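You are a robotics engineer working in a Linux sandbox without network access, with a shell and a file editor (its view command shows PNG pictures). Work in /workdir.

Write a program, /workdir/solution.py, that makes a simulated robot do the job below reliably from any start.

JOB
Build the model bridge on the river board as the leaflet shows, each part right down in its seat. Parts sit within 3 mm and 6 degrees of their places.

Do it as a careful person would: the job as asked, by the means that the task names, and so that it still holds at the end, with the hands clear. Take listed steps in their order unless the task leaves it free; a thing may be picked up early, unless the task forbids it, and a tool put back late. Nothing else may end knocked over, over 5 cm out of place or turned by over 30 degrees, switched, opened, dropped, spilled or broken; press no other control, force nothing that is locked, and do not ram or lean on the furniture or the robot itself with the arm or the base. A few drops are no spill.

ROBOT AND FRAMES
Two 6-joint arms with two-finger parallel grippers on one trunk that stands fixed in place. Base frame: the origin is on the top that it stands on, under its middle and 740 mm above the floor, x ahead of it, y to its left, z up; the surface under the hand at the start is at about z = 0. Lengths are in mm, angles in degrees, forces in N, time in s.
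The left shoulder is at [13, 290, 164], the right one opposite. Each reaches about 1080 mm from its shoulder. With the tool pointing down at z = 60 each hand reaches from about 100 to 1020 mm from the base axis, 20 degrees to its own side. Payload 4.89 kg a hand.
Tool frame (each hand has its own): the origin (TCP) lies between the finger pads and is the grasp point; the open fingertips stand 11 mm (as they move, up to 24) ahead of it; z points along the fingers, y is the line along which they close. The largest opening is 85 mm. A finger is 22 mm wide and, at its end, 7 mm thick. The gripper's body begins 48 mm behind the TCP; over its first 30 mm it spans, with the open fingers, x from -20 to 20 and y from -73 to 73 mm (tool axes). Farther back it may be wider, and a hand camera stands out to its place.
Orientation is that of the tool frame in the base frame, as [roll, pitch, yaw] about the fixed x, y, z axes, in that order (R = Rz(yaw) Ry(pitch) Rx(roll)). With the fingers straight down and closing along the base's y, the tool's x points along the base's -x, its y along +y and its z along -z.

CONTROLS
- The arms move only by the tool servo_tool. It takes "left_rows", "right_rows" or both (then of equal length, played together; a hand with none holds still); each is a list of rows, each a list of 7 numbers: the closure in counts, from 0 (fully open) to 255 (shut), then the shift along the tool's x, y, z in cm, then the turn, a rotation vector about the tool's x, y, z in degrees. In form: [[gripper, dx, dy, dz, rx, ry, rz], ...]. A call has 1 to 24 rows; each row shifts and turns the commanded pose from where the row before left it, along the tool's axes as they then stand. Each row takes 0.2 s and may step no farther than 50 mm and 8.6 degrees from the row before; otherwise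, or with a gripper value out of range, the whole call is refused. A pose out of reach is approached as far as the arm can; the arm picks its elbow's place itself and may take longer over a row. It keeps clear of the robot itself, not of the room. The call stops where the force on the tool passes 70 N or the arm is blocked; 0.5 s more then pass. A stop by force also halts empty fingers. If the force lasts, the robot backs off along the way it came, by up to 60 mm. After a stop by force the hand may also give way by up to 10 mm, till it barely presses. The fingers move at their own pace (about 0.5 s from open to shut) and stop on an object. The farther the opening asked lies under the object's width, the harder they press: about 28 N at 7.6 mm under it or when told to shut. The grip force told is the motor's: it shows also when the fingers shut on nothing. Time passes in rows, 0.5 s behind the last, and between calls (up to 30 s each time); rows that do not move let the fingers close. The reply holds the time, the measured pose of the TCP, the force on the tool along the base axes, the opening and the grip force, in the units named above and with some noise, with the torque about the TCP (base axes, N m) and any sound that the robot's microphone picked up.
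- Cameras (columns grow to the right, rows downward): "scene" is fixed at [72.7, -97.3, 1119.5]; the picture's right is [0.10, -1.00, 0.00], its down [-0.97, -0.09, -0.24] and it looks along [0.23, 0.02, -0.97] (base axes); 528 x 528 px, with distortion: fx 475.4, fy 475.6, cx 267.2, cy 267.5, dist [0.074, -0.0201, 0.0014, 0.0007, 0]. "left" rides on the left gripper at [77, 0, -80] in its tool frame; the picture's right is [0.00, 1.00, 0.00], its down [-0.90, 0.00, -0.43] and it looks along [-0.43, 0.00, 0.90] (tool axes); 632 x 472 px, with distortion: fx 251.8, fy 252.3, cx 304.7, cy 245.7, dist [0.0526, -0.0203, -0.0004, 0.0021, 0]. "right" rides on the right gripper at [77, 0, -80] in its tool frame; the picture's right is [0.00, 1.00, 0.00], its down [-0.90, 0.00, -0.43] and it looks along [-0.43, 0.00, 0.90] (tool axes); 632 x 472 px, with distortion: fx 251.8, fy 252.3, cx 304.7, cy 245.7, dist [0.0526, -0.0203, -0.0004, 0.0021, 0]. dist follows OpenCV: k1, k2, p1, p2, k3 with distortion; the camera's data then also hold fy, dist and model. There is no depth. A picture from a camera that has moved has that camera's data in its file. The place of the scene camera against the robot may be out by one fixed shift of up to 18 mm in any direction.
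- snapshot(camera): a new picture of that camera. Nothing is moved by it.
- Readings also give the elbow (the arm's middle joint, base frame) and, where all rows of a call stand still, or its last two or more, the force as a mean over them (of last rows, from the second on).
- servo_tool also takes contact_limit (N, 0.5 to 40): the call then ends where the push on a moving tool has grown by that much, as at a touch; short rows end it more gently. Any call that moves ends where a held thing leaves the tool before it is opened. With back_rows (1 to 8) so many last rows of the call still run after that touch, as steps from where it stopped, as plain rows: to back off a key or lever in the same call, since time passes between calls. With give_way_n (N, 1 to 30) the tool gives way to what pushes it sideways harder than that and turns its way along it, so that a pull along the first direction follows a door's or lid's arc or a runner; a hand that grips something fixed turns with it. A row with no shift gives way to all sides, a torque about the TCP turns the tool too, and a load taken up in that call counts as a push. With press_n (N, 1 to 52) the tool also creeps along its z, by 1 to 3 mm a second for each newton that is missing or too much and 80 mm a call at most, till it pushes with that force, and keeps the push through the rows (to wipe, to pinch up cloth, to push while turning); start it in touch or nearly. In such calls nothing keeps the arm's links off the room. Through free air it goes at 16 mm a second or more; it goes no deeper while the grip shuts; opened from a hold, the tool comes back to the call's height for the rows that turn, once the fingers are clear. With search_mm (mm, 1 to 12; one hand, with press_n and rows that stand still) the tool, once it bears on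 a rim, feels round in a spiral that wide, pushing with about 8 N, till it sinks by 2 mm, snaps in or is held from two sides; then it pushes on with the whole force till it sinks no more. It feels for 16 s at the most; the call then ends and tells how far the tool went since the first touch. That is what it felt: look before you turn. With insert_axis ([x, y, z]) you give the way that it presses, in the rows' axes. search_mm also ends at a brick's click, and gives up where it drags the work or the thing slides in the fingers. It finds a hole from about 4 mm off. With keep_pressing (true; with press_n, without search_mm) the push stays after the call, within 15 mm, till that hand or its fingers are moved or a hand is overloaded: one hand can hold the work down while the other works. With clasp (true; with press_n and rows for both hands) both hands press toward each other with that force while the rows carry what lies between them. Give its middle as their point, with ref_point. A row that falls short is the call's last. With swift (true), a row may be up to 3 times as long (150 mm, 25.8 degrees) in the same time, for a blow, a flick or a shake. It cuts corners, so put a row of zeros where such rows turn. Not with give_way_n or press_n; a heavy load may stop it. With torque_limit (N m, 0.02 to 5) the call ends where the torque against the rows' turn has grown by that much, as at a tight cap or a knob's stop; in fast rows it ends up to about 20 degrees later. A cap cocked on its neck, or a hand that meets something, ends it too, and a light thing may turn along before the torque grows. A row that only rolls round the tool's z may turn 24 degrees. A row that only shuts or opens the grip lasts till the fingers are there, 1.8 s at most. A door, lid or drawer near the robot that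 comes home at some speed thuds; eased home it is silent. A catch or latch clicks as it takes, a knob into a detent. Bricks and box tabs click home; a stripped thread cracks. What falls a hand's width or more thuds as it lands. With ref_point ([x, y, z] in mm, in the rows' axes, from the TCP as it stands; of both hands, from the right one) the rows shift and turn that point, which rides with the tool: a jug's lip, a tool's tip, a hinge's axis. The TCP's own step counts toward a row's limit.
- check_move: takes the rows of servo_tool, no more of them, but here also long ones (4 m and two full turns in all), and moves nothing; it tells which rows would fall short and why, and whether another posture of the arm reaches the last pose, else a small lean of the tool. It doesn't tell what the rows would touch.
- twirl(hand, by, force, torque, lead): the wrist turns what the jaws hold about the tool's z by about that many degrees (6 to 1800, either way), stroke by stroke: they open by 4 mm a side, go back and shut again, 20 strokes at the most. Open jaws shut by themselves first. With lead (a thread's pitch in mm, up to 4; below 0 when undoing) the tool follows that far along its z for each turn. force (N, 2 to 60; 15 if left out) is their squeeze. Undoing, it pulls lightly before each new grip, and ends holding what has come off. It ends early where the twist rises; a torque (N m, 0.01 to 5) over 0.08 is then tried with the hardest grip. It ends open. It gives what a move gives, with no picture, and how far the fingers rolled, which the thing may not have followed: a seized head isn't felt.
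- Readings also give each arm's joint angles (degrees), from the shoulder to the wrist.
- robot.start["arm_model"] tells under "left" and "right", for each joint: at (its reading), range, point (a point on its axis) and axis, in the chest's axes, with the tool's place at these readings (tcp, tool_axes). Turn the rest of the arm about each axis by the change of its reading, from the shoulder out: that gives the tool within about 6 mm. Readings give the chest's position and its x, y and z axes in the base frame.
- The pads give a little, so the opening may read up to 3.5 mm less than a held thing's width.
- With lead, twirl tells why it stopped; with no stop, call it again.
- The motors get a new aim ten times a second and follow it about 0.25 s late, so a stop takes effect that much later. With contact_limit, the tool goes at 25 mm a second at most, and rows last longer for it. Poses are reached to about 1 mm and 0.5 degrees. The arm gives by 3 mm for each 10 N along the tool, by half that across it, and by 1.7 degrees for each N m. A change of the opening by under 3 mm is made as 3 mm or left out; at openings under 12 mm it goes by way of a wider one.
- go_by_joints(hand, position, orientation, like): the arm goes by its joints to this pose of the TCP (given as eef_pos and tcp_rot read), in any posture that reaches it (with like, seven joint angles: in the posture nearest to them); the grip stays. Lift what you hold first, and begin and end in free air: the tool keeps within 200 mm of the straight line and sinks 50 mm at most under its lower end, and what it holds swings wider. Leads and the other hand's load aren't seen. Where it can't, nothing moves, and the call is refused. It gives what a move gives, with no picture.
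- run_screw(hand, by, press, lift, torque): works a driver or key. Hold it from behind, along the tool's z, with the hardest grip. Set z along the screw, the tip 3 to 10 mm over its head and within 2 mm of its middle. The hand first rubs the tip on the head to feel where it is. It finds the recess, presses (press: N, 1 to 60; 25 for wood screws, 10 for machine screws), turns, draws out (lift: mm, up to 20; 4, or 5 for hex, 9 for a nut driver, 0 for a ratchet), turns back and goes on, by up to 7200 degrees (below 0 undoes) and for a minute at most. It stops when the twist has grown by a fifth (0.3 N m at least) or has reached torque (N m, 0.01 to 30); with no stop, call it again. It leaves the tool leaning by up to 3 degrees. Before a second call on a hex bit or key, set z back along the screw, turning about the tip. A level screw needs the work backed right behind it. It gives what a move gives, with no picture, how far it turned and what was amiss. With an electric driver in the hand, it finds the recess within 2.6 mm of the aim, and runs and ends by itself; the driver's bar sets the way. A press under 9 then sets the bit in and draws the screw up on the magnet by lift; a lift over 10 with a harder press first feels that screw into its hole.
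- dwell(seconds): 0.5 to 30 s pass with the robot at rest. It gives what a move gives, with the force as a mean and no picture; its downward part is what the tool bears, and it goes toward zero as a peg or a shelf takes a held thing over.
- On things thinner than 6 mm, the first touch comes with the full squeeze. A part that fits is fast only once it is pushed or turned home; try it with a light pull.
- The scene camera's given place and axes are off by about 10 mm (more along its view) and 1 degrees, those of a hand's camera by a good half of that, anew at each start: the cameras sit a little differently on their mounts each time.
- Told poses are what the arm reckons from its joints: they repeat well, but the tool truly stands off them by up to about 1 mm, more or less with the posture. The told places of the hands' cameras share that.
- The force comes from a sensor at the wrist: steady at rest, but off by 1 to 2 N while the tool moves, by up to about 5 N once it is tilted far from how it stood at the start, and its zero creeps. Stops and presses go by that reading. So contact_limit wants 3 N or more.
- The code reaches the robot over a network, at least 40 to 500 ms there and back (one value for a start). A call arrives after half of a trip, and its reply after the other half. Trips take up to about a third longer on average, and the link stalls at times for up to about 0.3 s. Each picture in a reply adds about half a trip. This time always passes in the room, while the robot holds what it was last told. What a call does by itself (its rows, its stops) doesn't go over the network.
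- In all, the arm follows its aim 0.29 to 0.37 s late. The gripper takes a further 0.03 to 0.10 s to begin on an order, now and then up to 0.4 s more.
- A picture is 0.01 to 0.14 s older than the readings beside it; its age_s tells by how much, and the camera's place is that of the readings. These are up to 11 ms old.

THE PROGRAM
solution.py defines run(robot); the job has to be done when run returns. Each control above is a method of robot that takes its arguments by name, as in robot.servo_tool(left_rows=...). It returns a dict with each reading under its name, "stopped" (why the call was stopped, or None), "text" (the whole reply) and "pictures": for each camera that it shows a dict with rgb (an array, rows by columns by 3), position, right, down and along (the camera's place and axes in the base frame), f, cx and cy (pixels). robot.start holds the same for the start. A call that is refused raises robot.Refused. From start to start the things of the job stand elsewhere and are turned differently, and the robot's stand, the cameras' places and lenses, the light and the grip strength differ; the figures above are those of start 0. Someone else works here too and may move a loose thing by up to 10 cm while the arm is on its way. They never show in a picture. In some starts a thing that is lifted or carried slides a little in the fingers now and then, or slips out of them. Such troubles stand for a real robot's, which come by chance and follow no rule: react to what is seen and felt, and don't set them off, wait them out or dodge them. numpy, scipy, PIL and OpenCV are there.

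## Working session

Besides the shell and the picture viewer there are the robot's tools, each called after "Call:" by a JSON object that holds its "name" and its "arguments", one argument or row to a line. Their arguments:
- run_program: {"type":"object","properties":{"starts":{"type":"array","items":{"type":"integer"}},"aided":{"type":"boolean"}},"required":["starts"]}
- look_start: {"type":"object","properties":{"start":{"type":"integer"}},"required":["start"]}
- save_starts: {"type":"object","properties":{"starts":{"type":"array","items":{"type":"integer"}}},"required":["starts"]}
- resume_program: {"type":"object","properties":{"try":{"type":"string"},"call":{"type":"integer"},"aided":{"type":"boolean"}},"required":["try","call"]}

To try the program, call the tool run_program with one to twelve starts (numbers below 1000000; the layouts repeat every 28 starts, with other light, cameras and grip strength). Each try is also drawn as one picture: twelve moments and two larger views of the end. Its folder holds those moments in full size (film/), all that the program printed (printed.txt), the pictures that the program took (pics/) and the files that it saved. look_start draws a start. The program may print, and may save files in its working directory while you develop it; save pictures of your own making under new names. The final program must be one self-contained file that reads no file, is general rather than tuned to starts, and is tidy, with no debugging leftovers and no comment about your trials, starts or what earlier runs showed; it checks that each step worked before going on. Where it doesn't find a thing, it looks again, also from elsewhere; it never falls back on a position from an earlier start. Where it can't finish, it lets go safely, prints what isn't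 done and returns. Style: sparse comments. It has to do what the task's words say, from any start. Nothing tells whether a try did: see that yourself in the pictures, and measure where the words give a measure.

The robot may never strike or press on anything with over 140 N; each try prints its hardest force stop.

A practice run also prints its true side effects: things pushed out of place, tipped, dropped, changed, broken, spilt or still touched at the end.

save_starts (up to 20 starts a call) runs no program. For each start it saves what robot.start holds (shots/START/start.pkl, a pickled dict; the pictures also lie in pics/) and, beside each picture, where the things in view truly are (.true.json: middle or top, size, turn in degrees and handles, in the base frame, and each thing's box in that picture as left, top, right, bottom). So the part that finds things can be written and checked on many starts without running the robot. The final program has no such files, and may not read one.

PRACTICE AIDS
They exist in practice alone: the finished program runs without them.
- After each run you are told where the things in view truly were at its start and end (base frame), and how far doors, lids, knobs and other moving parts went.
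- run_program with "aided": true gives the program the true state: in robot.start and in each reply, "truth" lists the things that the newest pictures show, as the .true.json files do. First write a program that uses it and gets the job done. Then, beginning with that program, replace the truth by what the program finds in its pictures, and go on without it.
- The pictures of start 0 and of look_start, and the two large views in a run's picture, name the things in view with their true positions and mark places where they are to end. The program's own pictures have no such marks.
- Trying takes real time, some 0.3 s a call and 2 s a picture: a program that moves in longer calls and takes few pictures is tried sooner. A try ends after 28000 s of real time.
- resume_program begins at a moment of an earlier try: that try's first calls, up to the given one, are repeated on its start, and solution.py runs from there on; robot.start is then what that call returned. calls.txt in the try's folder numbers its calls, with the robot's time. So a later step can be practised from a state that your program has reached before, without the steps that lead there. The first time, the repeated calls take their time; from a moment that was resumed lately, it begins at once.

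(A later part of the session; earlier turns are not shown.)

```bash
cd /workdir && cat src/g_room.py
```

```text
# ---------------------------------------------------------------- knowing the room

CELLS = box_points(np.arange(-160, 681, 40), np.arange(-960, 961, 40), (0,))
SIGHT = 520.0


class Thing:
    """What stands and moves as one: a loose part, the holder with its trusses, the board with what is built.

    level: the height that it lies square on; with None it is propped up, and views are those that showed how."""

    def __init__(self, shape, T, level=0.0, views=()):
        self.shape, self.T, self.level, self.views = shape, T, level, list(views)

    def resting(self):
        return self.shape.laid(self.T, self.level)


class Part:
    """One member of a thing."""

    def __init__(self, thing, index=0):
        self.thing, self.index, self.shape = thing, index, thing.shape.members[index][0]

    @property
    def T(self):
        return self.thing.T @ self.thing.shape.members[self.index][1]

    @property
    def middle(self):
        return apply(self.T, self.shape.middle)


class Clutter:
    """Coloured things that are no part of the kit, carved out of space by the views in which bare table shows."""
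    STEP = np.array([12.0, 12.0, 24.0])
    points = np.array([[0.0, -960.0, 4.0], [696.0, 960.0, 148.0]])

    def __init__(self):
        self.voxels = np.stack(np.meshgrid(*map(np.arange, self.points[0], self.points[1] + 1, self.STEP), indexing="ij"), -1)
        self.suspect, self.empty = np.zeros((2, *self.voxels.shape[:3]), bool)
        self.empty[..., -2:] = True
        self.tinted = np.zeros(self.voxels.shape[:2], bool)
        self.gaps = np.full(self.empty.shape, 99.0)

    def carve(self, view, unexplained, screened, parts):
        """Colour next to a part may be just its glow on the table, so clutter needs a footing farther off."""
        for body in parts:
            self.tinted |= body.distance(self.voxels[:, :, 0]) < 30
        foreign = ((np.linalg.norm(view.chroma, axis=2) > 0.17) & (view.light > -1.2) & unexplained).astype(np.uint8)
        foreign = cv2.dilate(cv2.morphologyEx(foreign, cv2.MORPH_OPEN, np.ones((5, 5))), np.ones((9, 9)))
        uv, depth = view.project(self.voxels)
        seen = (depth > 50) & (depth < 600) & (sample(view.free * ~screened, uv) > 0.99)
        hit = sample(foreign, uv) > 0
        self.suspect |= seen & hit
        self.empty |= seen & ~hit
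        filled = self.suspect & ~self.empty
        filled &= ndimage.binary_dilation(ndimage.binary_opening(filled[..., 0] & ~self.tinted, np.ones((2, 2))), iterations=5)[..., None]
        self.gaps = ndimage.distance_transform_edt(~filled, self.STEP) - 8 if filled.any() else self.gaps * 0 + 99

    def distance(self, points):
        inside = np.clip(points, *self.points)
        gaps = ndimage.map_coordinates(self.gaps, np.moveaxis((inside - self.points[0]) / self.STEP, -1, 0), order=1, mode="nearest")
        return gaps + np.linalg.norm(points - inside, axis=-1)


def bodies(things):
    return [body for thing in things for body in moved(thing.shape.bodies, thing.T)]


def solids(things):
    return [solid for thing in things for solid in moved(thing.shape.solids, thing.T)]


def outline(view, pieces):
    mask = np.zeros(view.free.shape, np.uint8)
    for piece in pieces:
        view.cover(mask, piece.points, 1)
    return cv2.dilate(mask, np.ones((7, 7))) > 0


def convincing(fit, support=0.46):
    """Edges and colours have to agree; glare may wash the colours out, and then the edges must be the clearer."""
    return (fit is not None and fit.seen > 0.6 and fit.colour > 0.1 and fit.support > support
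            and fit.support + 0.5 * min(fit.colour, 0.65) > 0.68)


def rough_board_fit(view, guess, least):
    """The board's pose as a camera sees it that may sit well off its told place."""
    fit = Fit([view], BOARD, guess, (10, 10, 10, 1, 1, 3), search=(12, 12, 0, 0, 0, 2))
    fit = Fit([view], BOARD, fit.T, (10, 10, 10, 1, 1, 3), search=(4, 4, 14, 0, 0, 0))
    fit = Fit([view], BOARD, fit.T, (20, 20, 20, 3, 3, 3), search=(4, 4, 4, 0, 0, 0))
    return fit if fit.support > 0.6 and fit.count > least else None


def leaflet_fit(views, T):
    """A leaflet's pose: the white along its foot tells how far aside it stands, its edges tell the rest."""
    offsets = np.arange(-380, 381, 4)
    strip = np.array([[(0.58 * z - 96, y, z) for z in range(4, 40, 6)] for y in offsets])
    for _ in range(2):
        paper, seen = 0.1, 0.25
        for view in views:
            uv, depth = view.project(apply(T, strip))
            free = sample(view.free, uv) * (depth > 50)
            paper, seen = paper + free * sample(view.likeness[COLOURS.index("paper")].astype(np.float32), uv), seen + free
        white = (paper / seen).max(1)
        aside = offsets[np.convolve(white, np.ones(105), "same").argmax()]
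        fit = Fit(views, LEAFLET, T @ pose(y=aside), (10, 4, 1, 0.3, 0.3, 5), search=(16, 6, 0, 0, 0, 4))
        T, inside = fit.T, np.abs(offsets - aside) < 210
    fit.colour = white[inside].mean() - white[~inside].mean()
    return fit


def lookouts(hand, camera):
    """High poses of a hand that don't swing the shoulder out ahead, and which cells of the table each of them shows."""
    poses = np.array([tool(x, -SIDE[hand] * y, 325, yaw, tilt) for x, y, yaw, tilt in itertools.product(
        (0, 130, 260, 390), range(0, 781, 130), range(-120, 181, 60), (0, 20))])
    posture = Posture(hand, poses)
    good, shown = (posture.slack() > 10) & (-SIDE[hand] * posture.pan < 70), []
    for T, a, b in zip(poses[good] @ camera, posture.a[good], posture.b[good]):
        x, y, z = apply(inv(T), CELLS).T
        seen = (np.abs(x) < 1.05 * z) & (y > -0.85 * z) & (y < np.maximum(0.15 * z, np.abs(x) - 0.3 * z))
        seen &= np.sqrt(x * x + y * y + z * z) < SIGHT
        gaps = segment_gap(T[:3, 3], CELLS[seen, None], np.r_[a[:5], MAST[0]], np.r_[b[:5], MAST[1]])
        seen[seen] = (gaps > np.r_[LINK_RADII[:5], MAST[2]] + 20).all(1)
        shown.append(seen)
    return poses[good], np.array(shown, np.float32)


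class Room:
    """What is known to stand where."""

    def __init__(self):
        self.site, self.built, self.things, self.rack = None, [], [], RACK
        self.clutter, self.ground = Clutter(), []

    def everything(self):
        return self.things + [self.site] * (self.site is not None)

    def others(self, thing):
        return [t for t in self.everything() if t is not thing]

    def leaflets(self):
        return [t for t in self.things if t.shape is LEAFLET]

    def parts(self, *shapes):
        return [Part(t, i) for t in self.things for i, (member, _) in enumerate(t.shape.members) if member in shapes]

    def open_seats(self, shape):
        return [seat for seat in SEATS[shape] if not any(seat is T for _, T in self.built)]

    def step(self):
        """The shape of the leaflet's first step that is not done yet."""
        return next((shape for shape in SEATS if self.open_seats(shape)), None)

    def missing(self, *shapes):
        return any(len(self.parts(shape)) < len(self.open_seats(shape)) for shape in shapes)

    def back(self):
        """Where the wall behind the leaflet begins, if that has been found."""
        return min((t.T[0, 3] + 115 for t in self.leaflets() if abs(t.T[1, 3] - self.site.T[1, 3]) < 350), default=None)

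    def obstacles(self, but=None):
        """Solids to keep clear of, but for one part; until the leaflet is found, all the space where it might stand."""
        x, back = self.site.T[0, 3] if self.site else 0.0, self.back()
        walls = [(back, 2000)] if back else [(max(570, x + 330), 2000), (max(350, x + 130), 270)]
        found = [TABLE] + [block((near, 2000), (-2000, 2000), (0, height), "any") for near, height in walls]
        for thing in self.everything():
            for i, (member, T) in enumerate(thing.shape.members):
                if not but or (thing, i) != (but.thing, but.index):
                    found += moved(member.bodies, thing.T @ T)
        return found

    def add(self, thing):
        self.things.append(thing)
        self.ground += list(apply(thing.T, thing.shape.hull.points))

    def remove(self, part):
        self.things.remove(part.thing)
        rest = [member for i, member in enumerate(part.thing.shape.members) if i != part.index]
        if rest:
            self.rack = joined("rack", rest)
            self.add(Thing(self.rack, part.thing.T))

    def set_built(self, built):
        self.built, self.site.shape = built, joined("bridge", [(BOARD, pose())] + built, 360)


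class Scout:
    """Looks round with the hand cameras and keeps the knowledge of the room up to date."""

    def __init__(self, robot, room, arms):
        self.robot, self.room, self.arms = robot, room, arms
        self.told = {h: inv(arms.measured(h)) @ told_place(robot.start["pictures"][h]) for h in HANDS}
        self.mounts, self.tints = {h: np.eye(4) for h in HANDS}, {h: [] for h in HANDS}
        self.lookouts = {h: lookouts(h, self.told[h]) for h in HANDS}
        self.looks, self.sightings, self.recent = np.zeros(len(CELLS)), [], []

    def hands(self):
        """The hands of which it is known how their cameras sit."""
        return [h for h in HANDS if sum(sighting[0] == h for sighting in self.sightings) >= 3]

    def look(self, hand):
        picture = self.robot.snapshot(camera=hand)["pictures"][hand]
        T, links = self.arms.measured(hand), list(zip(*MAST))
        for h in HANDS:
            posture = Posture(h, self.arms.measured(h))
            links += list(zip(posture.a[0], posture.b[0], LINK_RADII))[:5 if h == hand else None]
        gripper = [Solid(apply(T, piece)) for piece in gripper_pieces(self.arms.gap(hand))]
        view = View(picture, T @ self.told[hand], self.mounts[hand], self.tints[hand], gripper, links)
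        view.hand, view.tool = hand, T
        REC.view(view)  # dev
        return view

    def survey_look(self, hand):
        view = self.look(hand)
        self.recent = self.recent[-13:] + [view]
        uv, depth = view.project(CELLS)
        rays = CELLS - view.T[:3, 3]
        clear = cast(view.T[:3, 3], rays, bodies(t for t in self.room.everything() if t.shape.size[2] > 60))[0] > 0.97
        inside = sample(cv2.erode(view.free, np.ones((41, 41)), borderValue=0), uv) > 0.99
        self.looks += inside & clear & (depth > 0) & (np.linalg.norm(rays, axis=1) < SIGHT)
        return view

    def look_further(self, focus, width):
        """Takes a picture from where most can be seen of what has been seen least."""
        want = np.exp(-(np.linalg.norm(CELLS[:, :2] - focus[:2], axis=1) / width) ** 2) * 0.3 ** self.looks
        want[CELLS[:, 0] > (self.room.back() or 570)] = 0
        options = []
        for hand in HANDS:
            poses, shown = self.lookouts[hand]
            way = np.linalg.norm(poses[:, :3] - self.arms.aim[hand][:3], axis=1) @ [100, 100, 0, 1]
            options += [(cells @ want / (1 + d / 1500), hand, T, cells) for d, T, cells in zip(way, poses, shown)]
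        obstacles = self.room.obstacles()
        options = (o for o in sorted(options, key=lambda o: -o[0]) if descent_room(o[2], 85, obstacles) > 20)
        for _, hand, T, cells in itertools.islice(options, 12):
            self.looks += 0.5 * cells
            if self.arms.travel(hand, T):
                trace("lookout", hand, T[:3, 3], heading(T) + 180)  # dev
                return self.survey_look(hand)
        raise Setback("there is no way to a place to look from")

    def look_at(self, hand, places, z, yaw):
        """A picture of one of these places from about this height and heading, if the hand can get there."""
        obstacles = self.room.obstacles()
        poses = (pose(*place[:2], z, yaw + turn) @ tool(77 - (z + 80) * np.tan(np.radians(10 + tilt)), 0, 0, 0, tilt)
                 for turn, place, tilt in itertools.product((0, 25, -25), places, (0, 15)))
        poses = (T for T in poses if Posture(hand, T).slack()[0] > 8 and descent_room(T, 85, obstacles) > 20)
        if any(self.arms.travel(hand, T) for T in itertools.islice(poses, 3)):
            return self.survey_look(hand)

    def looks_round(self, place, heights):
        """Pictures of a place from several sides, with the nearer hand first."""
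        hands = sorted(self.hands(), key=lambda h: np.linalg.norm(place - SHOULDER[h]))
        for z, hand, turn in itertools.product(heights, hands, (0, 70, -70, 130, -130)):
            x, y, _ = place - SHOULDER[hand]
            view = self.look_at(hand, [place], z, np.degrees(np.arctan2(y, x)) + turn)
            if view:
                yield view

    def sight_board(self, view):
        """Adds a view of the bare board to those that tell how the cameras sit."""
        room = self.room
        fit = room.site and rough_board_fit(view, room.site.T, 130)
        if not fit:
            seeds = template(BOARD).seeds(view, view.free > 0)[:3]
            fits = (rough_board_fit(view, T, 190) for seed in seeds for T in template(BOARD).guesses([view], seed))
            fit = next(filter(None, fits), None)
            if not fit:
                trace("no board")  # dev
                return False
            self.sightings, room.site = [], Thing(BOARD, fit.T)
        self.sightings.append((view.hand, view.told, inv(view.T) @ fit.T, fit.covariance))
        mounts, room.site.T = calibrate(self.sightings, room.site.resting())
        self.mounts.update(mounts)
        for v in self.recent:
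            v.T = v.told @ self.mounts[v.hand]
        trace("board", view.hand, fit.count, fit.support, room.site.T[:2, 3], heading(room.site.T), untwist(mounts[view.hand]))  # dev
        return True

    def study_board(self, hand):
        """Looks at the board from several heights and sides."""
        good = 0
        for z, yaw in ((280, 0), (200, 90), (135, 0), (135, -60), (200, -90), (160, 45), (240, -45)):
            board = self.room.site.T
            places = apply(board, box_points((0, 70, -70, 140, -140), (0,), (0,)))
            view = good < 4 and self.look_at(hand, places, z, wrap(heading(board) + 90, 180) + SIDE[hand] * yaw)
            good += bool(view and self.sight_board(view))

    def unexplained(self, view, colour=None):
        """The part of a view that shows no known thing, or none of this colour."""
        known = self.room.everything()
        pieces = [s for s in solids(known) if s.colour in (colour, "any")] + bodies(self.room.leaflets()) if colour else bodies(known)
        return ~outline(view, pieces) & (view.free > 0)

    def backdrop(self, thing=None):
        return solids(t for t in self.room.others(thing) if t.shape is not LEAFLET)

    def find_leaflets(self, view):
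        for seed in template(LEAFLET).seeds(view, self.unexplained(view))[:3]:
            if not any(np.linalg.norm(seed[:2] - t.T[:2, 3]) < 230 for t in self.room.leaflets()):
                views = [v for v in self.recent if sample(v.free, v.project(seed[None])[0])[0] > 0.5][-5:] or [view]
                guesses = template(LEAFLET).guesses(views, seed, np.arange(-15, 16, 5.0))
                fit = strongest(leaflet_fit(self.recent, T) for T in guesses) if guesses else None
                if fit: trace("leaflet", fit.T[:2, 3], fit.support, fit.colour, 0.0)  # dev
                if fit and fit.support > 0.45 and fit.colour > 0.35 and fit.T[0, 3] < 720:
                    self.room.things.append(Thing(LEAFLET, fit.T))

    def in_plain_sight(self, view, thing):
        points = apply(thing.T, (thing.shape.hull.points + thing.shape.middle) / 2)
        uv, depth = view.project(points)
        rays = points - view.T[:3, 3]
        hidden = cast(view.T[:3, 3], rays, bodies(self.room.others(thing)))[0] < 1
        return ((sample(view.free, uv) > 0.5) & (depth > 30) & ~hidden).mean() > 0.7 and np.linalg.norm(rays[0]) < SIGHT

    def confirm(self, view, thing):
        """Measures a thing's place anew; tells whether it is still about there."""
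        shape, around = thing.shape, self.backdrop(thing)
        if thing.level is None:
            fit = template(shape).refit(thing.views + [view], thing.T, around)
        else:
            up, turn = thing.T[2, :3], min(5, 500 / shape.size.max())
            fit = Fit([view], shape, thing.resting(), by_axis(up, 0.7, 5, 4, 0.25), around, by_axis(up, 0, 4, turn, 0))
        there = convincing(template(shape).judged([view], fit), 0.35)
        if not there and thing.level == 0 and lean(thing.T) < 10:
            trace("doubt", shape.name, fit.support, fit.colour, fit.seen, fit.count)  # dev
            fit = template(shape).find([view], thing.T[:3, 3])
            there = convincing(fit)
        if there:
            trace("confirm", shape.name, fit.support, fit.colour, fit.seen, fit.count, untwist(inv(thing.T) @ fit.T))  # dev
            thing.T = fit.T
        return there

    def locate(self, view, part):
        """Measures a part's place anew, or drops it if it is gone; a truss may have been pushed along its slot."""
        room, thing, members = self.room, part.thing, list(part.thing.shape.members)
        if not self.confirm(view, thing):
            room.things.remove(thing)
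        elif len(members) > 1:
            around = self.backdrop(thing) + moved(joined("rest", members[:part.index] + members[part.index + 1:]).solids, thing.T)
            fit = strongest(Fit([view], TRUSS, T, (6, 0.7, 0.5, 0.7, 0.3, 0.4), around, (6, 0, 0, 0, 0, 0)) for T in TRUSS.slides(part.T, 0.36))
            trace(" slot", fit.support, fit.count, untwist(inv(part.T) @ fit.T))  # dev
            if fit.support < 0.5:
                room.remove(part)
            elif TRUSS.apart(fit.T, part.T) > 3:
                members[part.index] = TRUSS, inv(thing.T) @ fit.T
                thing.shape = room.rack = joined("rack", members)

    def digest(self, view, but=None):
        """Drops the things that a view shows to be gone, and adds the upright ones that are new in it, but for one shape."""
        room = self.room
        for thing in list(room.things):
            if thing.shape is not LEAFLET and self.in_plain_sight(view, thing):
                colour = template(thing.shape).agreement([view], thing.T)[0]
                if colour < 0.3 and not self.confirm(view, thing) and colour < 0.15:
                    trace("gone", thing.shape.name, thing.T[:2, 3], colour)  # dev
                    room.things.remove(thing)
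        racks = [room.rack] * (room.missing(TRUSS) and all(t.shape is not room.rack for t in room.things))
        for shape in racks + [shape for shape in (DECK, RAMP, BEAM, PIER) if room.open_seats(shape) and shape is not but]:
            for seed in template(shape).seeds(view, self.unexplained(view)):
                fit = template(shape).find([view], seed)
                if convincing(fit) and clearance(fit.T, np.r_[shape.cloud, [shape.middle]], room.obstacles()) > -3:
                    trace("found", shape.name, fit.T[:2, 3], heading(fit.T), fit.support, fit.colour, fit.seen)  # dev
                    room.add(Thing(shape, fit.T))

    def carve(self, view):
        room = self.room
        room.clutter.carve(view, self.unexplained(view), outline(view, bodies(room.leaflets())), bodies(room.parts(*SEATS)))

    def take_in(self, view):
        self.digest(view)
        self.carve(view)

    def explore(self):
        """Finds the board, learns from it how the cameras sit, and looks round for the parts."""
        room = self.room
        for hand in HANDS:
            self.arms.rise(hand, 325)
        if not any(self.sight_board(self.look_further(np.array([220.0, 0.0]), 500)) for _ in range(12)):
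            raise Setback("the river board was not found")
        for _ in range(4):
            self.find_leaflets(self.recent[-1])
            if room.back():
                break
            self.look_further(room.site.T[:3, 3] + [280, 0, 0], 200)
        for hand in HANDS:
            self.study_board(hand)
        if not self.hands():
            raise Setback("the river board was not seen well enough")
        room.things = []
        for action, view in itertools.product((self.find_leaflets, self.digest, self.carve), self.recent):
            action(view)
        for _ in range(10):
            if room.missing(*SEATS):
                view = self.look_further(room.site.T[:3, 3], 450)
                self.find_leaflets(view)
                self.take_in(view)

    def examine(self, shape, view, seed):
        """Looks closely at a patch of colour; if it is a part of this shape, whichever way up, that is added."""
        room, views = self.room, [view, *itertools.islice(self.looks_round(seed, (180, 250)), 3)]
        guesses = template(shape).tumbled_guesses(views, view.T[:3, 3], seed) + template(shape).guesses(views, seed)
        guesses += [T for T in room.site.T @ np.array(room.open_seats(shape)) if np.linalg.norm((T[:3, 3] - seed)[:2]) < 120]
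        fit = template(shape).find_tumbled(views, guesses, self.backdrop())
        if fit: trace("examined", shape.name, seed, len(views), fit.support, fit.colour, fit.seen, untwist(fit.T))  # dev
        if convincing(fit) and all(np.linalg.norm(apply(fit.T, shape.middle) - part.middle) > 12 for part in room.parts(shape)):
            level = next((z for z in (0.0, BOARD.size[2]) if shape.apart(fit.T, shape.laid(fit.T, z)) < 3), None)
            room.add(Thing(shape, fit.T, level, views[1:] if level is None else ()))

    def hunt(self, shape, place):
        """Looks for missing parts of a shape, first closely round a place and then ever more widely."""
        self.looks[:], tried = 0, []
        wider = (self.look_further(place, width) for width in (150, 200, 300, 300, 450, 450, 450, 600))
        for view in itertools.chain(itertools.islice(self.looks_round(place, (260,)), 2), wider):
            self.digest(view, shape)
            colours = [COLOURS[template(shape).main]] + ["wood"] * (shape in (DECK, RAMP))
            seeds = [seed for colour in colours for seed in template(shape).seeds(view, self.unexplained(view, colour), colour)]
            seeds = (seed for seed in sorted(seeds, key=lambda seed: np.linalg.norm(seed - place))
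                     if all(np.linalg.norm(seed - old) > 35 for old in tried))
            for seed in itertools.islice(seeds, 2):
                if self.room.missing(shape):
                    tried.append(seed)
                    self.examine(shape, view, seed)
            if not self.room.missing(shape):
                return

    def find_board_again(self, hand):
        """Looks from higher up for the board, which has been moved."""
        site, load = self.room.site, self.arms.load[hand]
        self.arms.rise(hand, 300)
        view = self.look(hand)
        if load:
            view.hide(moved(load.shape.solids, view.tool @ load.T))
        fit = template(site.shape).find([view], site.T[:3, 3], heading(site.T) + np.arange(-45, 46, 5.0))
        if fit and fit.support > 0.5:
            site.T = fit.T
        return view
```

```bash
cd /workdir && cat src/h_plan.py src/f_grips.py
```

```text
# ---------------------------------------------------------------- planning

HOVER = 60.0


class Move:
    """Which hand takes which part how, and where it puts it: into a seat, or else onto the table."""

    def __init__(self, cost, hand, part, grip, target, seat=None):
        self.cost, self.hand, self.part, self.grip, self.target, self.seat = cost, hand, part, grip, target, seat
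        self.opening, self.course = None, None

    def pick(self):
        return self.part.T @ self.grip.T

    def lifting(self, T, load, around):
        """Poses that lift the part; one that lies close to an arm's foot is first drawn out from under its bulge."""
        cloud, others = carried_cloud(load), [solid for solid in around if solid is not TABLE]
        out = T
        if clearance(T, cloud, FEET) < 10:
            outs = (shifted(T, step) for span in range(4, 61, 4) for step in disc(span, 1.5, 18))
            out = next((B for B in outs if clearance(B, cloud, FEET) > 12 and clearance(between(T, B, 6), cloud, others) > 1), T)
        return between(T, out, 6) * (out is not T) + between(out, raised(out, 24), 8)

    def stops(self, load, source, room, around):
        """Where the carrying may end: next to a seat, so that the part doesn't hide it."""
        goal = self.target @ inv(load.T)
        if self.seat is None:
            yield raised(goal, 28)
            return
        cloud, above = carried_cloud(load), raised(goal, DEPTHS[load.shape] + 35)
        nearer, outward = -np.sign(goal[:2, 1] @ (goal - source)[:2, 3]), unit(room.site.T[:3, :2] @ self.seat[:2, 3])
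        for side, up, out, sign in [*itertools.product((55,), (0, 30, 60), (0, 20), (1, -1)), (0, 0, 0, 1), (0, 0, 20, 1)]:
            aside = shifted(above, sign * nearer * side * goal[:3, 1] + out * outward + up * UP)
            if clearance(between(above, aside, 10), cloud, around) > 1.5 and clearance(aside, cloud, around) > 13:
                if Posture(self.hand, aside, load).slack()[0] > 3:
                    yield aside


def ranked(moves, surcharge):
    """The moves, cheapest first; the surcharge is slow to reckon and is added only as far as needed."""
    ready = []
    for move in sorted((m for m in moves if m.cost < np.inf), key=lambda m: m.cost):
        while ready and ready[0].cost <= move.cost:
            yield ready.pop(0)
        move.cost += surcharge(move)
        if move.cost < np.inf:
            bisect.insort(ready, move, key=lambda m: m.cost)
    yield from ready


def varied(moves, most):
    """For each hand the first few moves that differ in its direction or in the way that the part is to lie."""
    kinds = {hand: set() for hand in HANDS}
    for move in moves:
        kind = tuple(np.round(np.r_[2 * move.pick()[:3, 2], move.pick()[:3, 0], move.target[2, :3]]))
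        if kind not in kinds[move.hand] and len(kinds[move.hand]) < most:
            kinds[move.hand].add(kind)
            yield move
        if all(len(seen) == most for seen in kinds.values()):
            return


class Planner:
    """Chooses the next move."""

    def __init__(self, room, arms, scout):
        self.room, self.arms, self.scout, self.failures = room, arms, scout, []

    def grudges(self, hand, holds, place):
        """What the earlier failures of a hand at this place add to the cost of each grip; after two it is given up there."""
        failed = [move.grip for move, at in self.failures if move.hand == hand and np.linalg.norm(at - place) < 20]
        each = 1.5 if len(failed) < 2 else np.inf
        return np.array([sum(each + 4 * (np.abs(grip.T - old.T)[:3, :3].max() < 0.3) for old in failed) for grip in holds])

    def takes(self, part, holds, around):
        """For each hand, the grips that it can take a part with, and what each costs."""
        holds = usable(part.shape, part.T, holds)
        for hand in self.scout.hands() if holds else ():
            costs = stance_costs(hand, part.T @ np.array([grip.T for grip in holds]), around) + [grip.cost for grip in holds]
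            costs += self.grudges(hand, holds, part.middle)
            if (costs < np.inf).any():
                yield hand, [grip for grip, cost in zip(holds, costs) if cost < np.inf], costs[costs < np.inf]

    def room_to_take(self, move, around):
        """Sets how wide the fingers open, and tells what the want of room costs."""
        wide, narrow = (min(85, move.grip.width + play) for play in (20, 10))
        costs = {gap: tightness(descent_room(move.pick(), gap, around), 10) + (gap < wide)
                 + 3 * tightness(descent_room(move.pick(), gap, FEET) + 4, 20) for gap in (wide, narrow)}
        move.opening = min(costs, key=costs.get)
        return costs[move.opening] + np.clip(4 - 0.4 * clearance(move.pick(), hand_cloud(move.opening), [self.room.clutter]), 0, 6)

    def room_to_put(self, move, around):
        return tightness(descent_room(move.target @ move.grip.T, min(85, move.grip.width + 8), around), 6)

    def targets(self, shape, seat):
        return [self.room.site.T @ seat @ pose(yaw=turn) for turn in range(0, 360, shape.period)]

    def seatings(self, part, seat, around):
        """Moves that take a part straight to this seat, the easiest first."""
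        moves, shape = [], part.shape
        for (hand, holds, costs), target in itertools.product(self.takes(part, grips(shape), around), self.targets(shape, seat)):
            way = np.linalg.norm((target - part.T)[:2, 3]) / 1000 + abs(wrap(heading(target) - heading(part.T))) / 300
            costs = costs + stance_costs(hand, target @ np.array([grip.T for grip in holds]), around) + way
            costs += self.grudges(hand, holds, target[:3, 3])
            moves += [Move(cost, hand, part, grip, target, seat) for cost, grip in zip(costs, holds)]
        return ranked(moves, lambda move: self.room_to_put(move, around) + self.room_to_take(move, around))

    def charted(self, move):
        """Whether there is a way all along for a move, which the other arm can keep out of."""
        hand, load, pick, around = move.hand, Load(move.part.shape, move.grip), move.pick(), self.room.obstacles(move.part)
        lifted = move.lifting(pick, load, around)[-1]
        carry = next((path for stop in itertools.islice(move.stops(load, lifted, self.room, around), 2)
                      for path in self.arms.routes(hand, lifted, stop, load, around)), None)
        go = carry and next(self.arms.routes(hand, self.arms.aim[hand], backed(pick, HOVER), None, self.room.obstacles()), None)
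        if go:
            move.course = [Posture(hand, go + [pick]), Posture(hand, carry + [move.target @ move.grip.T], load)]
        trace("  chart", move.part.shape.name, hand, move.cost, bool(carry), bool(go), bool(go) and len(self.arms.refuges(OTHER[hand], move.course)))  # dev
        return bool(go and self.arms.refuges(OTHER[hand], move.course))

    def is_clear(self, shape, seat, but):
        loose = bodies(thing for thing in self.room.things if thing is not but.thing)
        return clearance([raised(self.room.site.T @ seat, z) for z in (0, 20)], shape.cloud, loose) > 1

    def direct(self, shape):
        """The best move to a seat, with an eye to what it leaves for the other parts of the shape."""
        parts, seats = self.room.parts(shape), self.room.open_seats(shape)
        options, costs = {}, np.full((max(len(parts), len(seats)),) * 2, 30.0)
        for (i, part), (j, seat) in itertools.product(enumerate(parts), enumerate(seats)):
            moves = self.seatings(part, seat, self.room.obstacles(part))
            best = next(moves, None)
            if best and self.is_clear(shape, seat, part):
                options[i, j], costs[i, j] = itertools.chain([best], moves), best.cost

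        def outlook(pair):
            rest = np.delete(np.delete(costs, pair[0], 0), pair[1], 1)
            return 1.01 * costs[pair] + rest[linear_sum_assignment(rest)].sum() - 30 * (parts[pair[0]].thing.level != 0)

        return next((move for pair in sorted(options, key=outlook) for move in varied(options[pair], 4) if self.charted(move)), None)

    def spots(self, around):
        """Free places on the part of the table where things are known to have stood."""
        ground = Solid(np.r_[self.room.ground, apply(self.room.site.T, BOARD.hull.points), 50 * UP[None]] * [1, 1, 1e3] - [0, 0, 1e3])
        free = np.min([solid.distance(CELLS + 10 * UP) for solid in around + [self.room.clutter] if solid is not TABLE], 0)
        robot = np.min([np.linalg.norm((CELLS - base)[:, :2], axis=1) for base in (*SHOULDER.values(), 0)], 0)
        return CELLS[(ground.distance(CELLS) < 0) & (free > 45) & (robot > 170)]

    def onward_costs(self, shape, places, around):
        """For each of these upright poses, how hard it would be to take the part on from there to the open seats."""
        holds, costs = grips(shape), []
        for seat in self.room.open_seats(shape):
            best = np.full(len(places), 30.0)
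            for hand, target in itertools.product(self.scout.hands(), self.targets(shape, seat)):
                stances = stance_costs(hand, target @ np.array([grip.T for grip in holds]), around)
                moves = [Move(cost + grip.cost, hand, None, grip, target) for cost, grip in zip(stances, holds)]
                for move in itertools.islice(ranked(moves, lambda move: self.room_to_put(move, around)), 2):
                    best = np.minimum(best, move.cost + stance_costs(hand, places @ move.grip.T, around))
            costs.append(best)
        return np.mean(costs, 0)

    def set_downs(self, take, around, later):
        """Ways to end a move with the part on the table, lying as its target does; if upright, where it can go on from."""
        shape, grip, upright = take.part.shape, take.grip, lean(take.target) < 1
        grid = np.array([(x, y, yaw) for x, y, _ in self.spots(around + later) for yaw in range(0, 360, 30)]).reshape(-1, 3)
        targets = twists(grid * [1, 1, 0], grid * UP) @ take.target
        costs = take.cost + stance_costs(take.hand, targets @ grip.T, around)
        costs += sum(np.linalg.norm(grid[:, :2] - T[:2, 3], axis=1) for T in (take.part.T, self.room.site.T)) / 500
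        targets, costs = targets[costs < np.inf], costs[costs < np.inf]
        if not len(targets):
            return
        if upright:
            costs += self.onward_costs(shape, targets, around + later)
        else:
            onward = itertools.product(self.scout.hands(), righting_grips(shape, take.target))
            costs += functools.reduce(np.minimum, (stance_costs(hand, targets @ hold.T, around) for hand, hold in onward), 30.0)

        def surcharge(move):
            free = clearance(move.target, shape.cloud, [s for s in around + later + FEET + [self.room.clutter] if s is not TABLE])
            cost = tightness(free - 12, 28) + self.room_to_put(move, around)
            if upright and cost < np.inf:
                laid = Part(Thing(shape, move.target))
                ways = [next(self.seatings(laid, seat, around + later), None) for seat in self.room.open_seats(shape)]
                cost += 10 * ways.count(None) if any(ways) else np.inf
            return cost

        best = np.argsort(costs)[:60]
        for move in ranked([Move(costs[i], take.hand, take.part, grip, targets[i]) for i in best], surcharge):
            move.opening = take.opening
            yield move

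    def lies(self, cost, hand, part, grip):
        """The ways in which the part can be laid down out of this grip."""
        present = np.argmax([T[2, :3] @ part.T[2, :3] for T in LIES[part.shape]])
        for rank, T in enumerate(LIES[part.shape][:1 if lean(part.T) < 20 else None]):
            lie = part.shape.laid(T, 0.0)
            if can_lay(part.shape, lie, grip):
                tilt = lean(lie @ grip.T @ FINGERS_DOWN)
                yield Move(cost + (rank > 0) * (20 if rank < present else 45) + (tilt / 20) ** 2, hand, part, grip, lie)

    def shift(self, part, later):
        """A move that stands a part up, or lays it where it is easier to take; later: solids that will be there by then."""
        around, holds = self.room.obstacles(part), grips(part.shape) + any_grips(part.shape)
        takes = [move for hand, fitting, costs in self.takes(part, holds, around) for grip, cost in zip(fitting, costs)
                 for move in self.lies(cost, hand, part, grip)]
        for take in varied(ranked(takes, lambda move: self.room_to_take(move, around)), 5):
            trace("  take", part.shape.name, take.hand, take.cost, take.pick()[:3, 2], take.target[2, :3])  # dev
            for move in itertools.islice(self.set_downs(take, around, later), 2):
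                if self.charted(move):
                    return move

    def rising(self, shapes):
        """The solids that the steps of these shapes have yet to add to the bridge."""
        return bodies(Thing(shape, self.room.site.T @ seat) for shape in shapes for seat in self.room.open_seats(shape))

    def take_cost(self, part, around):
        holds = any_grips(part.shape) if lean(part.T) > 20 else grips(part.shape)
        moves = [Move(cost, hand, part, grip, None) for hand, fitting, costs in self.takes(part, holds, around)
                 for grip, cost in zip(fitting, costs)]
        return next((move.cost for move in ranked(moves, lambda move: self.room_to_take(move, around))), np.inf)

    def next_move(self, shape):
        """First what this step would put out of reach is fetched; then a part is seated, or it or its neighbours shifted."""
        room, order = self.room, list(SEATS)

        def shift(part):
            return self.shift(part, self.rising(order[:order.index(part.shape)]))

        for part in room.parts(*order[order.index(shape) + 1:]):
            around = room.obstacles(part)
            if self.take_cost(part, around + self.rising([shape])) > self.take_cost(part, around) + 4 and (move := shift(part)):
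                return move
        own = room.parts(shape)
        near = [part for part in room.parts(*order) if part.shape not in (shape, TRUSS)
                and (part.thing.level != 0 or any(clearance(p.T, shape.cloud, bodies([part.thing])) < 35 for p in own))]
        return self.direct(shape) or next(filter(None, map(shift, own + near)), None)
# ---------------------------------------------------------------- grips

# Holds for seating a part: heading of the hand, width, height of the fingertips, places along the pads, cost.
HOLDS = {PIER: [(90, 24, 12, (0,), 0), (0, 56, 12, (0,), 2)],
         DECK: [(0, 58, 2.5, (0, 20, -20, 40, -40), 0)],
         TRUSS: [(0, 6, 44, (0, 21, -21, 40, -40), 0)],
         BEAM: [(90, 10, 4, (0,), 0)],
         RAMP: [(0, 44, 11.5, (14, 26, 38), 0)]}
# Holds from any side: a turn that takes y to the closing line, the width, and points midway between the pads.
ANY_HOLDS = {PIER: [(pose(yaw=90), 24, [(0, y, 17) for y in (0, 14, -14)]), (pose(), 56, [(0, 0, 17)])],
             DECK: [(pose(), 58, [(x, 0, 7) for x in (0, 40, -40, 75, -75)])],
             TRUSS: [(pose(roll=90), 72, [(x, 0, 36) for x in (21, -21, 45, -45)]),
                     (pose(), 6, [(0, 0, 54), (40, 0, 54), (-40, 0, 54), (0, 0, 14), (55, 0, 14), (-55, 0, 14)])],
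             BEAM: [(pose(yaw=90), 10, [(0, y, 11) for y in (0, 16, -16)]), (pose(), 62, [(0, 0, 10)]), (pose(roll=90), 20, [(0, 0, 10)])],
             RAMP: [(pose(), 44, [(14, 0, 16), (36, 0, 22), (-14, 0, 11), (-40, 0, 7)]), (pose(roll=90, pitch=-10), 39, [(20, 0, 17.6)])]}
# How a part can be laid on the table, upright first and then by how far it is from that.
LIES = {PIER: [pose(), pose(pitch=90), pose(pitch=-90), pose(roll=90), pose(roll=-90)],
        DECK: [pose(), pose(pitch=90), pose(pitch=-90), pose(roll=180)],
        TRUSS: [pose(), pose(roll=90), pose(roll=-90)],
        BEAM: [pose(), pose(pitch=90), pose(pitch=-90)],
        RAMP: [pose(), pose(pitch=90), pose(roll=90), pose(roll=-90)]}


class Grip:
    """A way to hold a shape: the tool's pose in the shape's frame, and the width between the pads."""

    def __init__(self, T, width, cost):
        self.T, self.width, self.cost = T, width, cost
        self.tips = apply(T, box_points((-11, 11), (-width / 2 - 7, width / 2 + 7), (fingertip(width),)))


@functools.cache
def grips(shape):
    found = []
    for yaw, width, low, places, cost in HOLDS[shape]:
        for place, flip, tilt in itertools.product(places, (0, 180), (0, 10, -10, 20, -20, 30, -30, 40, -40)):
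            z = low + 10 * np.cos(np.radians(tilt)) + 11 * abs(np.sin(np.radians(tilt)))
            T = pose(yaw=yaw) @ tool(place, 0, z, flip, tilt) @ pose(z=10 - fingertip(width))
            if clearance(T, hand_cloud(width + 6), shape.bodies) > 2:
                found.append(Grip(T, width, cost + (abs(place - places[0]) / 18) ** 1.5))
    return found


@functools.cache
def any_grips(shape):
    """Grips from all round, the cheaper the more of the pads bears on the part."""
    found = []
    for turn, width, points in ANY_HOLDS[shape]:
        pads = box_points((width / 2 - 1.5, 1.5 - width / 2), np.arange(-10, 11, 2), fingertip(width) - np.arange(0.75, 30, 1.5))[:, [1, 0, 2]]
        offsets = [twist((aside, 0, depth - fingertip(width), 0, 0, 0)) for aside in (0, 4, -4, 8, -8) for depth in (9, 5, 2.2, 0, -2, -4.5)]
        for point, angle in itertools.product(points, range(0, 360, 15)):
            side = pose(*point) @ turn @ pose(pitch=angle)
            for T in side @ np.array(offsets):
                area = 3 * (shape.hull.distance(apply(T, pads)) < 0).reshape(2, -1).sum(1).min()
                if area > 45:
                    cost = 200 / area + np.linalg.norm(point - shape.middle) / 60
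                    found += [Grip(T, width, cost), Grip(T @ np.diag([-1, -1, 1, 1]), width, cost)]
    return found


def tightness(room, ample):
    return np.where(room > 1.5, 4 * np.maximum(1 - room / ample, 0) ** 2, np.inf)


def stance_costs(hand, tools, solids):
    """For each pose of the tool, how awkward it is for the arm to come down to it."""
    tilt, span = np.degrees(np.arccos(np.clip(-tools[:, 2, 2], -1, 1))), np.linalg.norm((tools[:, :3, 3] - SHOULDER[hand])[:, :2], axis=1)
    slack = np.min([Posture(hand, backed(tools, distance)).slack() for distance in (-2, 30, 60, 110)], 0)
    costs = tightness(slack, 20) + (tilt / 20) ** 2 + span / 700
    able = costs < np.inf
    costs[able] += tightness(link_clearance(Posture(hand, tools[able]), solids) - 14, 16)
    return costs


def usable(shape, T, holds):
    """The grips that come from above, more or less, and stay off what the shape rests on."""
    floor = shape.lowest(T) + 0.6 - T[2, 3]
    return [g for g in holds if T[2, :3] @ g.T[:3, 2] < -0.56 and (g.tips @ T[2, :3]).min() > floor]


def can_lay(shape, lie, grip):
    return bool(usable(shape, lie, [grip])) and apply(lie @ grip.T, hand_cloud(grip.width))[:, 2].min() > 0.5


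def righting_grips(shape, lie):
    """For each direction of the hand, the best grip by which a part that lies so can be laid down a better way."""
    better = [shape.laid(T, 0.0) for T in itertools.takewhile(lambda T: T[2, :3] @ lie[2, :3] < 0.9, LIES[shape])]
    holds = [grip for grip in usable(shape, lie, any_grips(shape)) if any(can_lay(shape, T, grip) for T in better)]
    return {tuple(grip.T[:3, :3].round(2).ravel()): grip for grip in sorted(holds, key=lambda grip: -grip.cost)}.values()


def descent_room(T, gap, solids):
    return clearance([backed(T, distance) for distance in (3, 12, 25, 45, 70)], hand_cloud(gap), solids)
```

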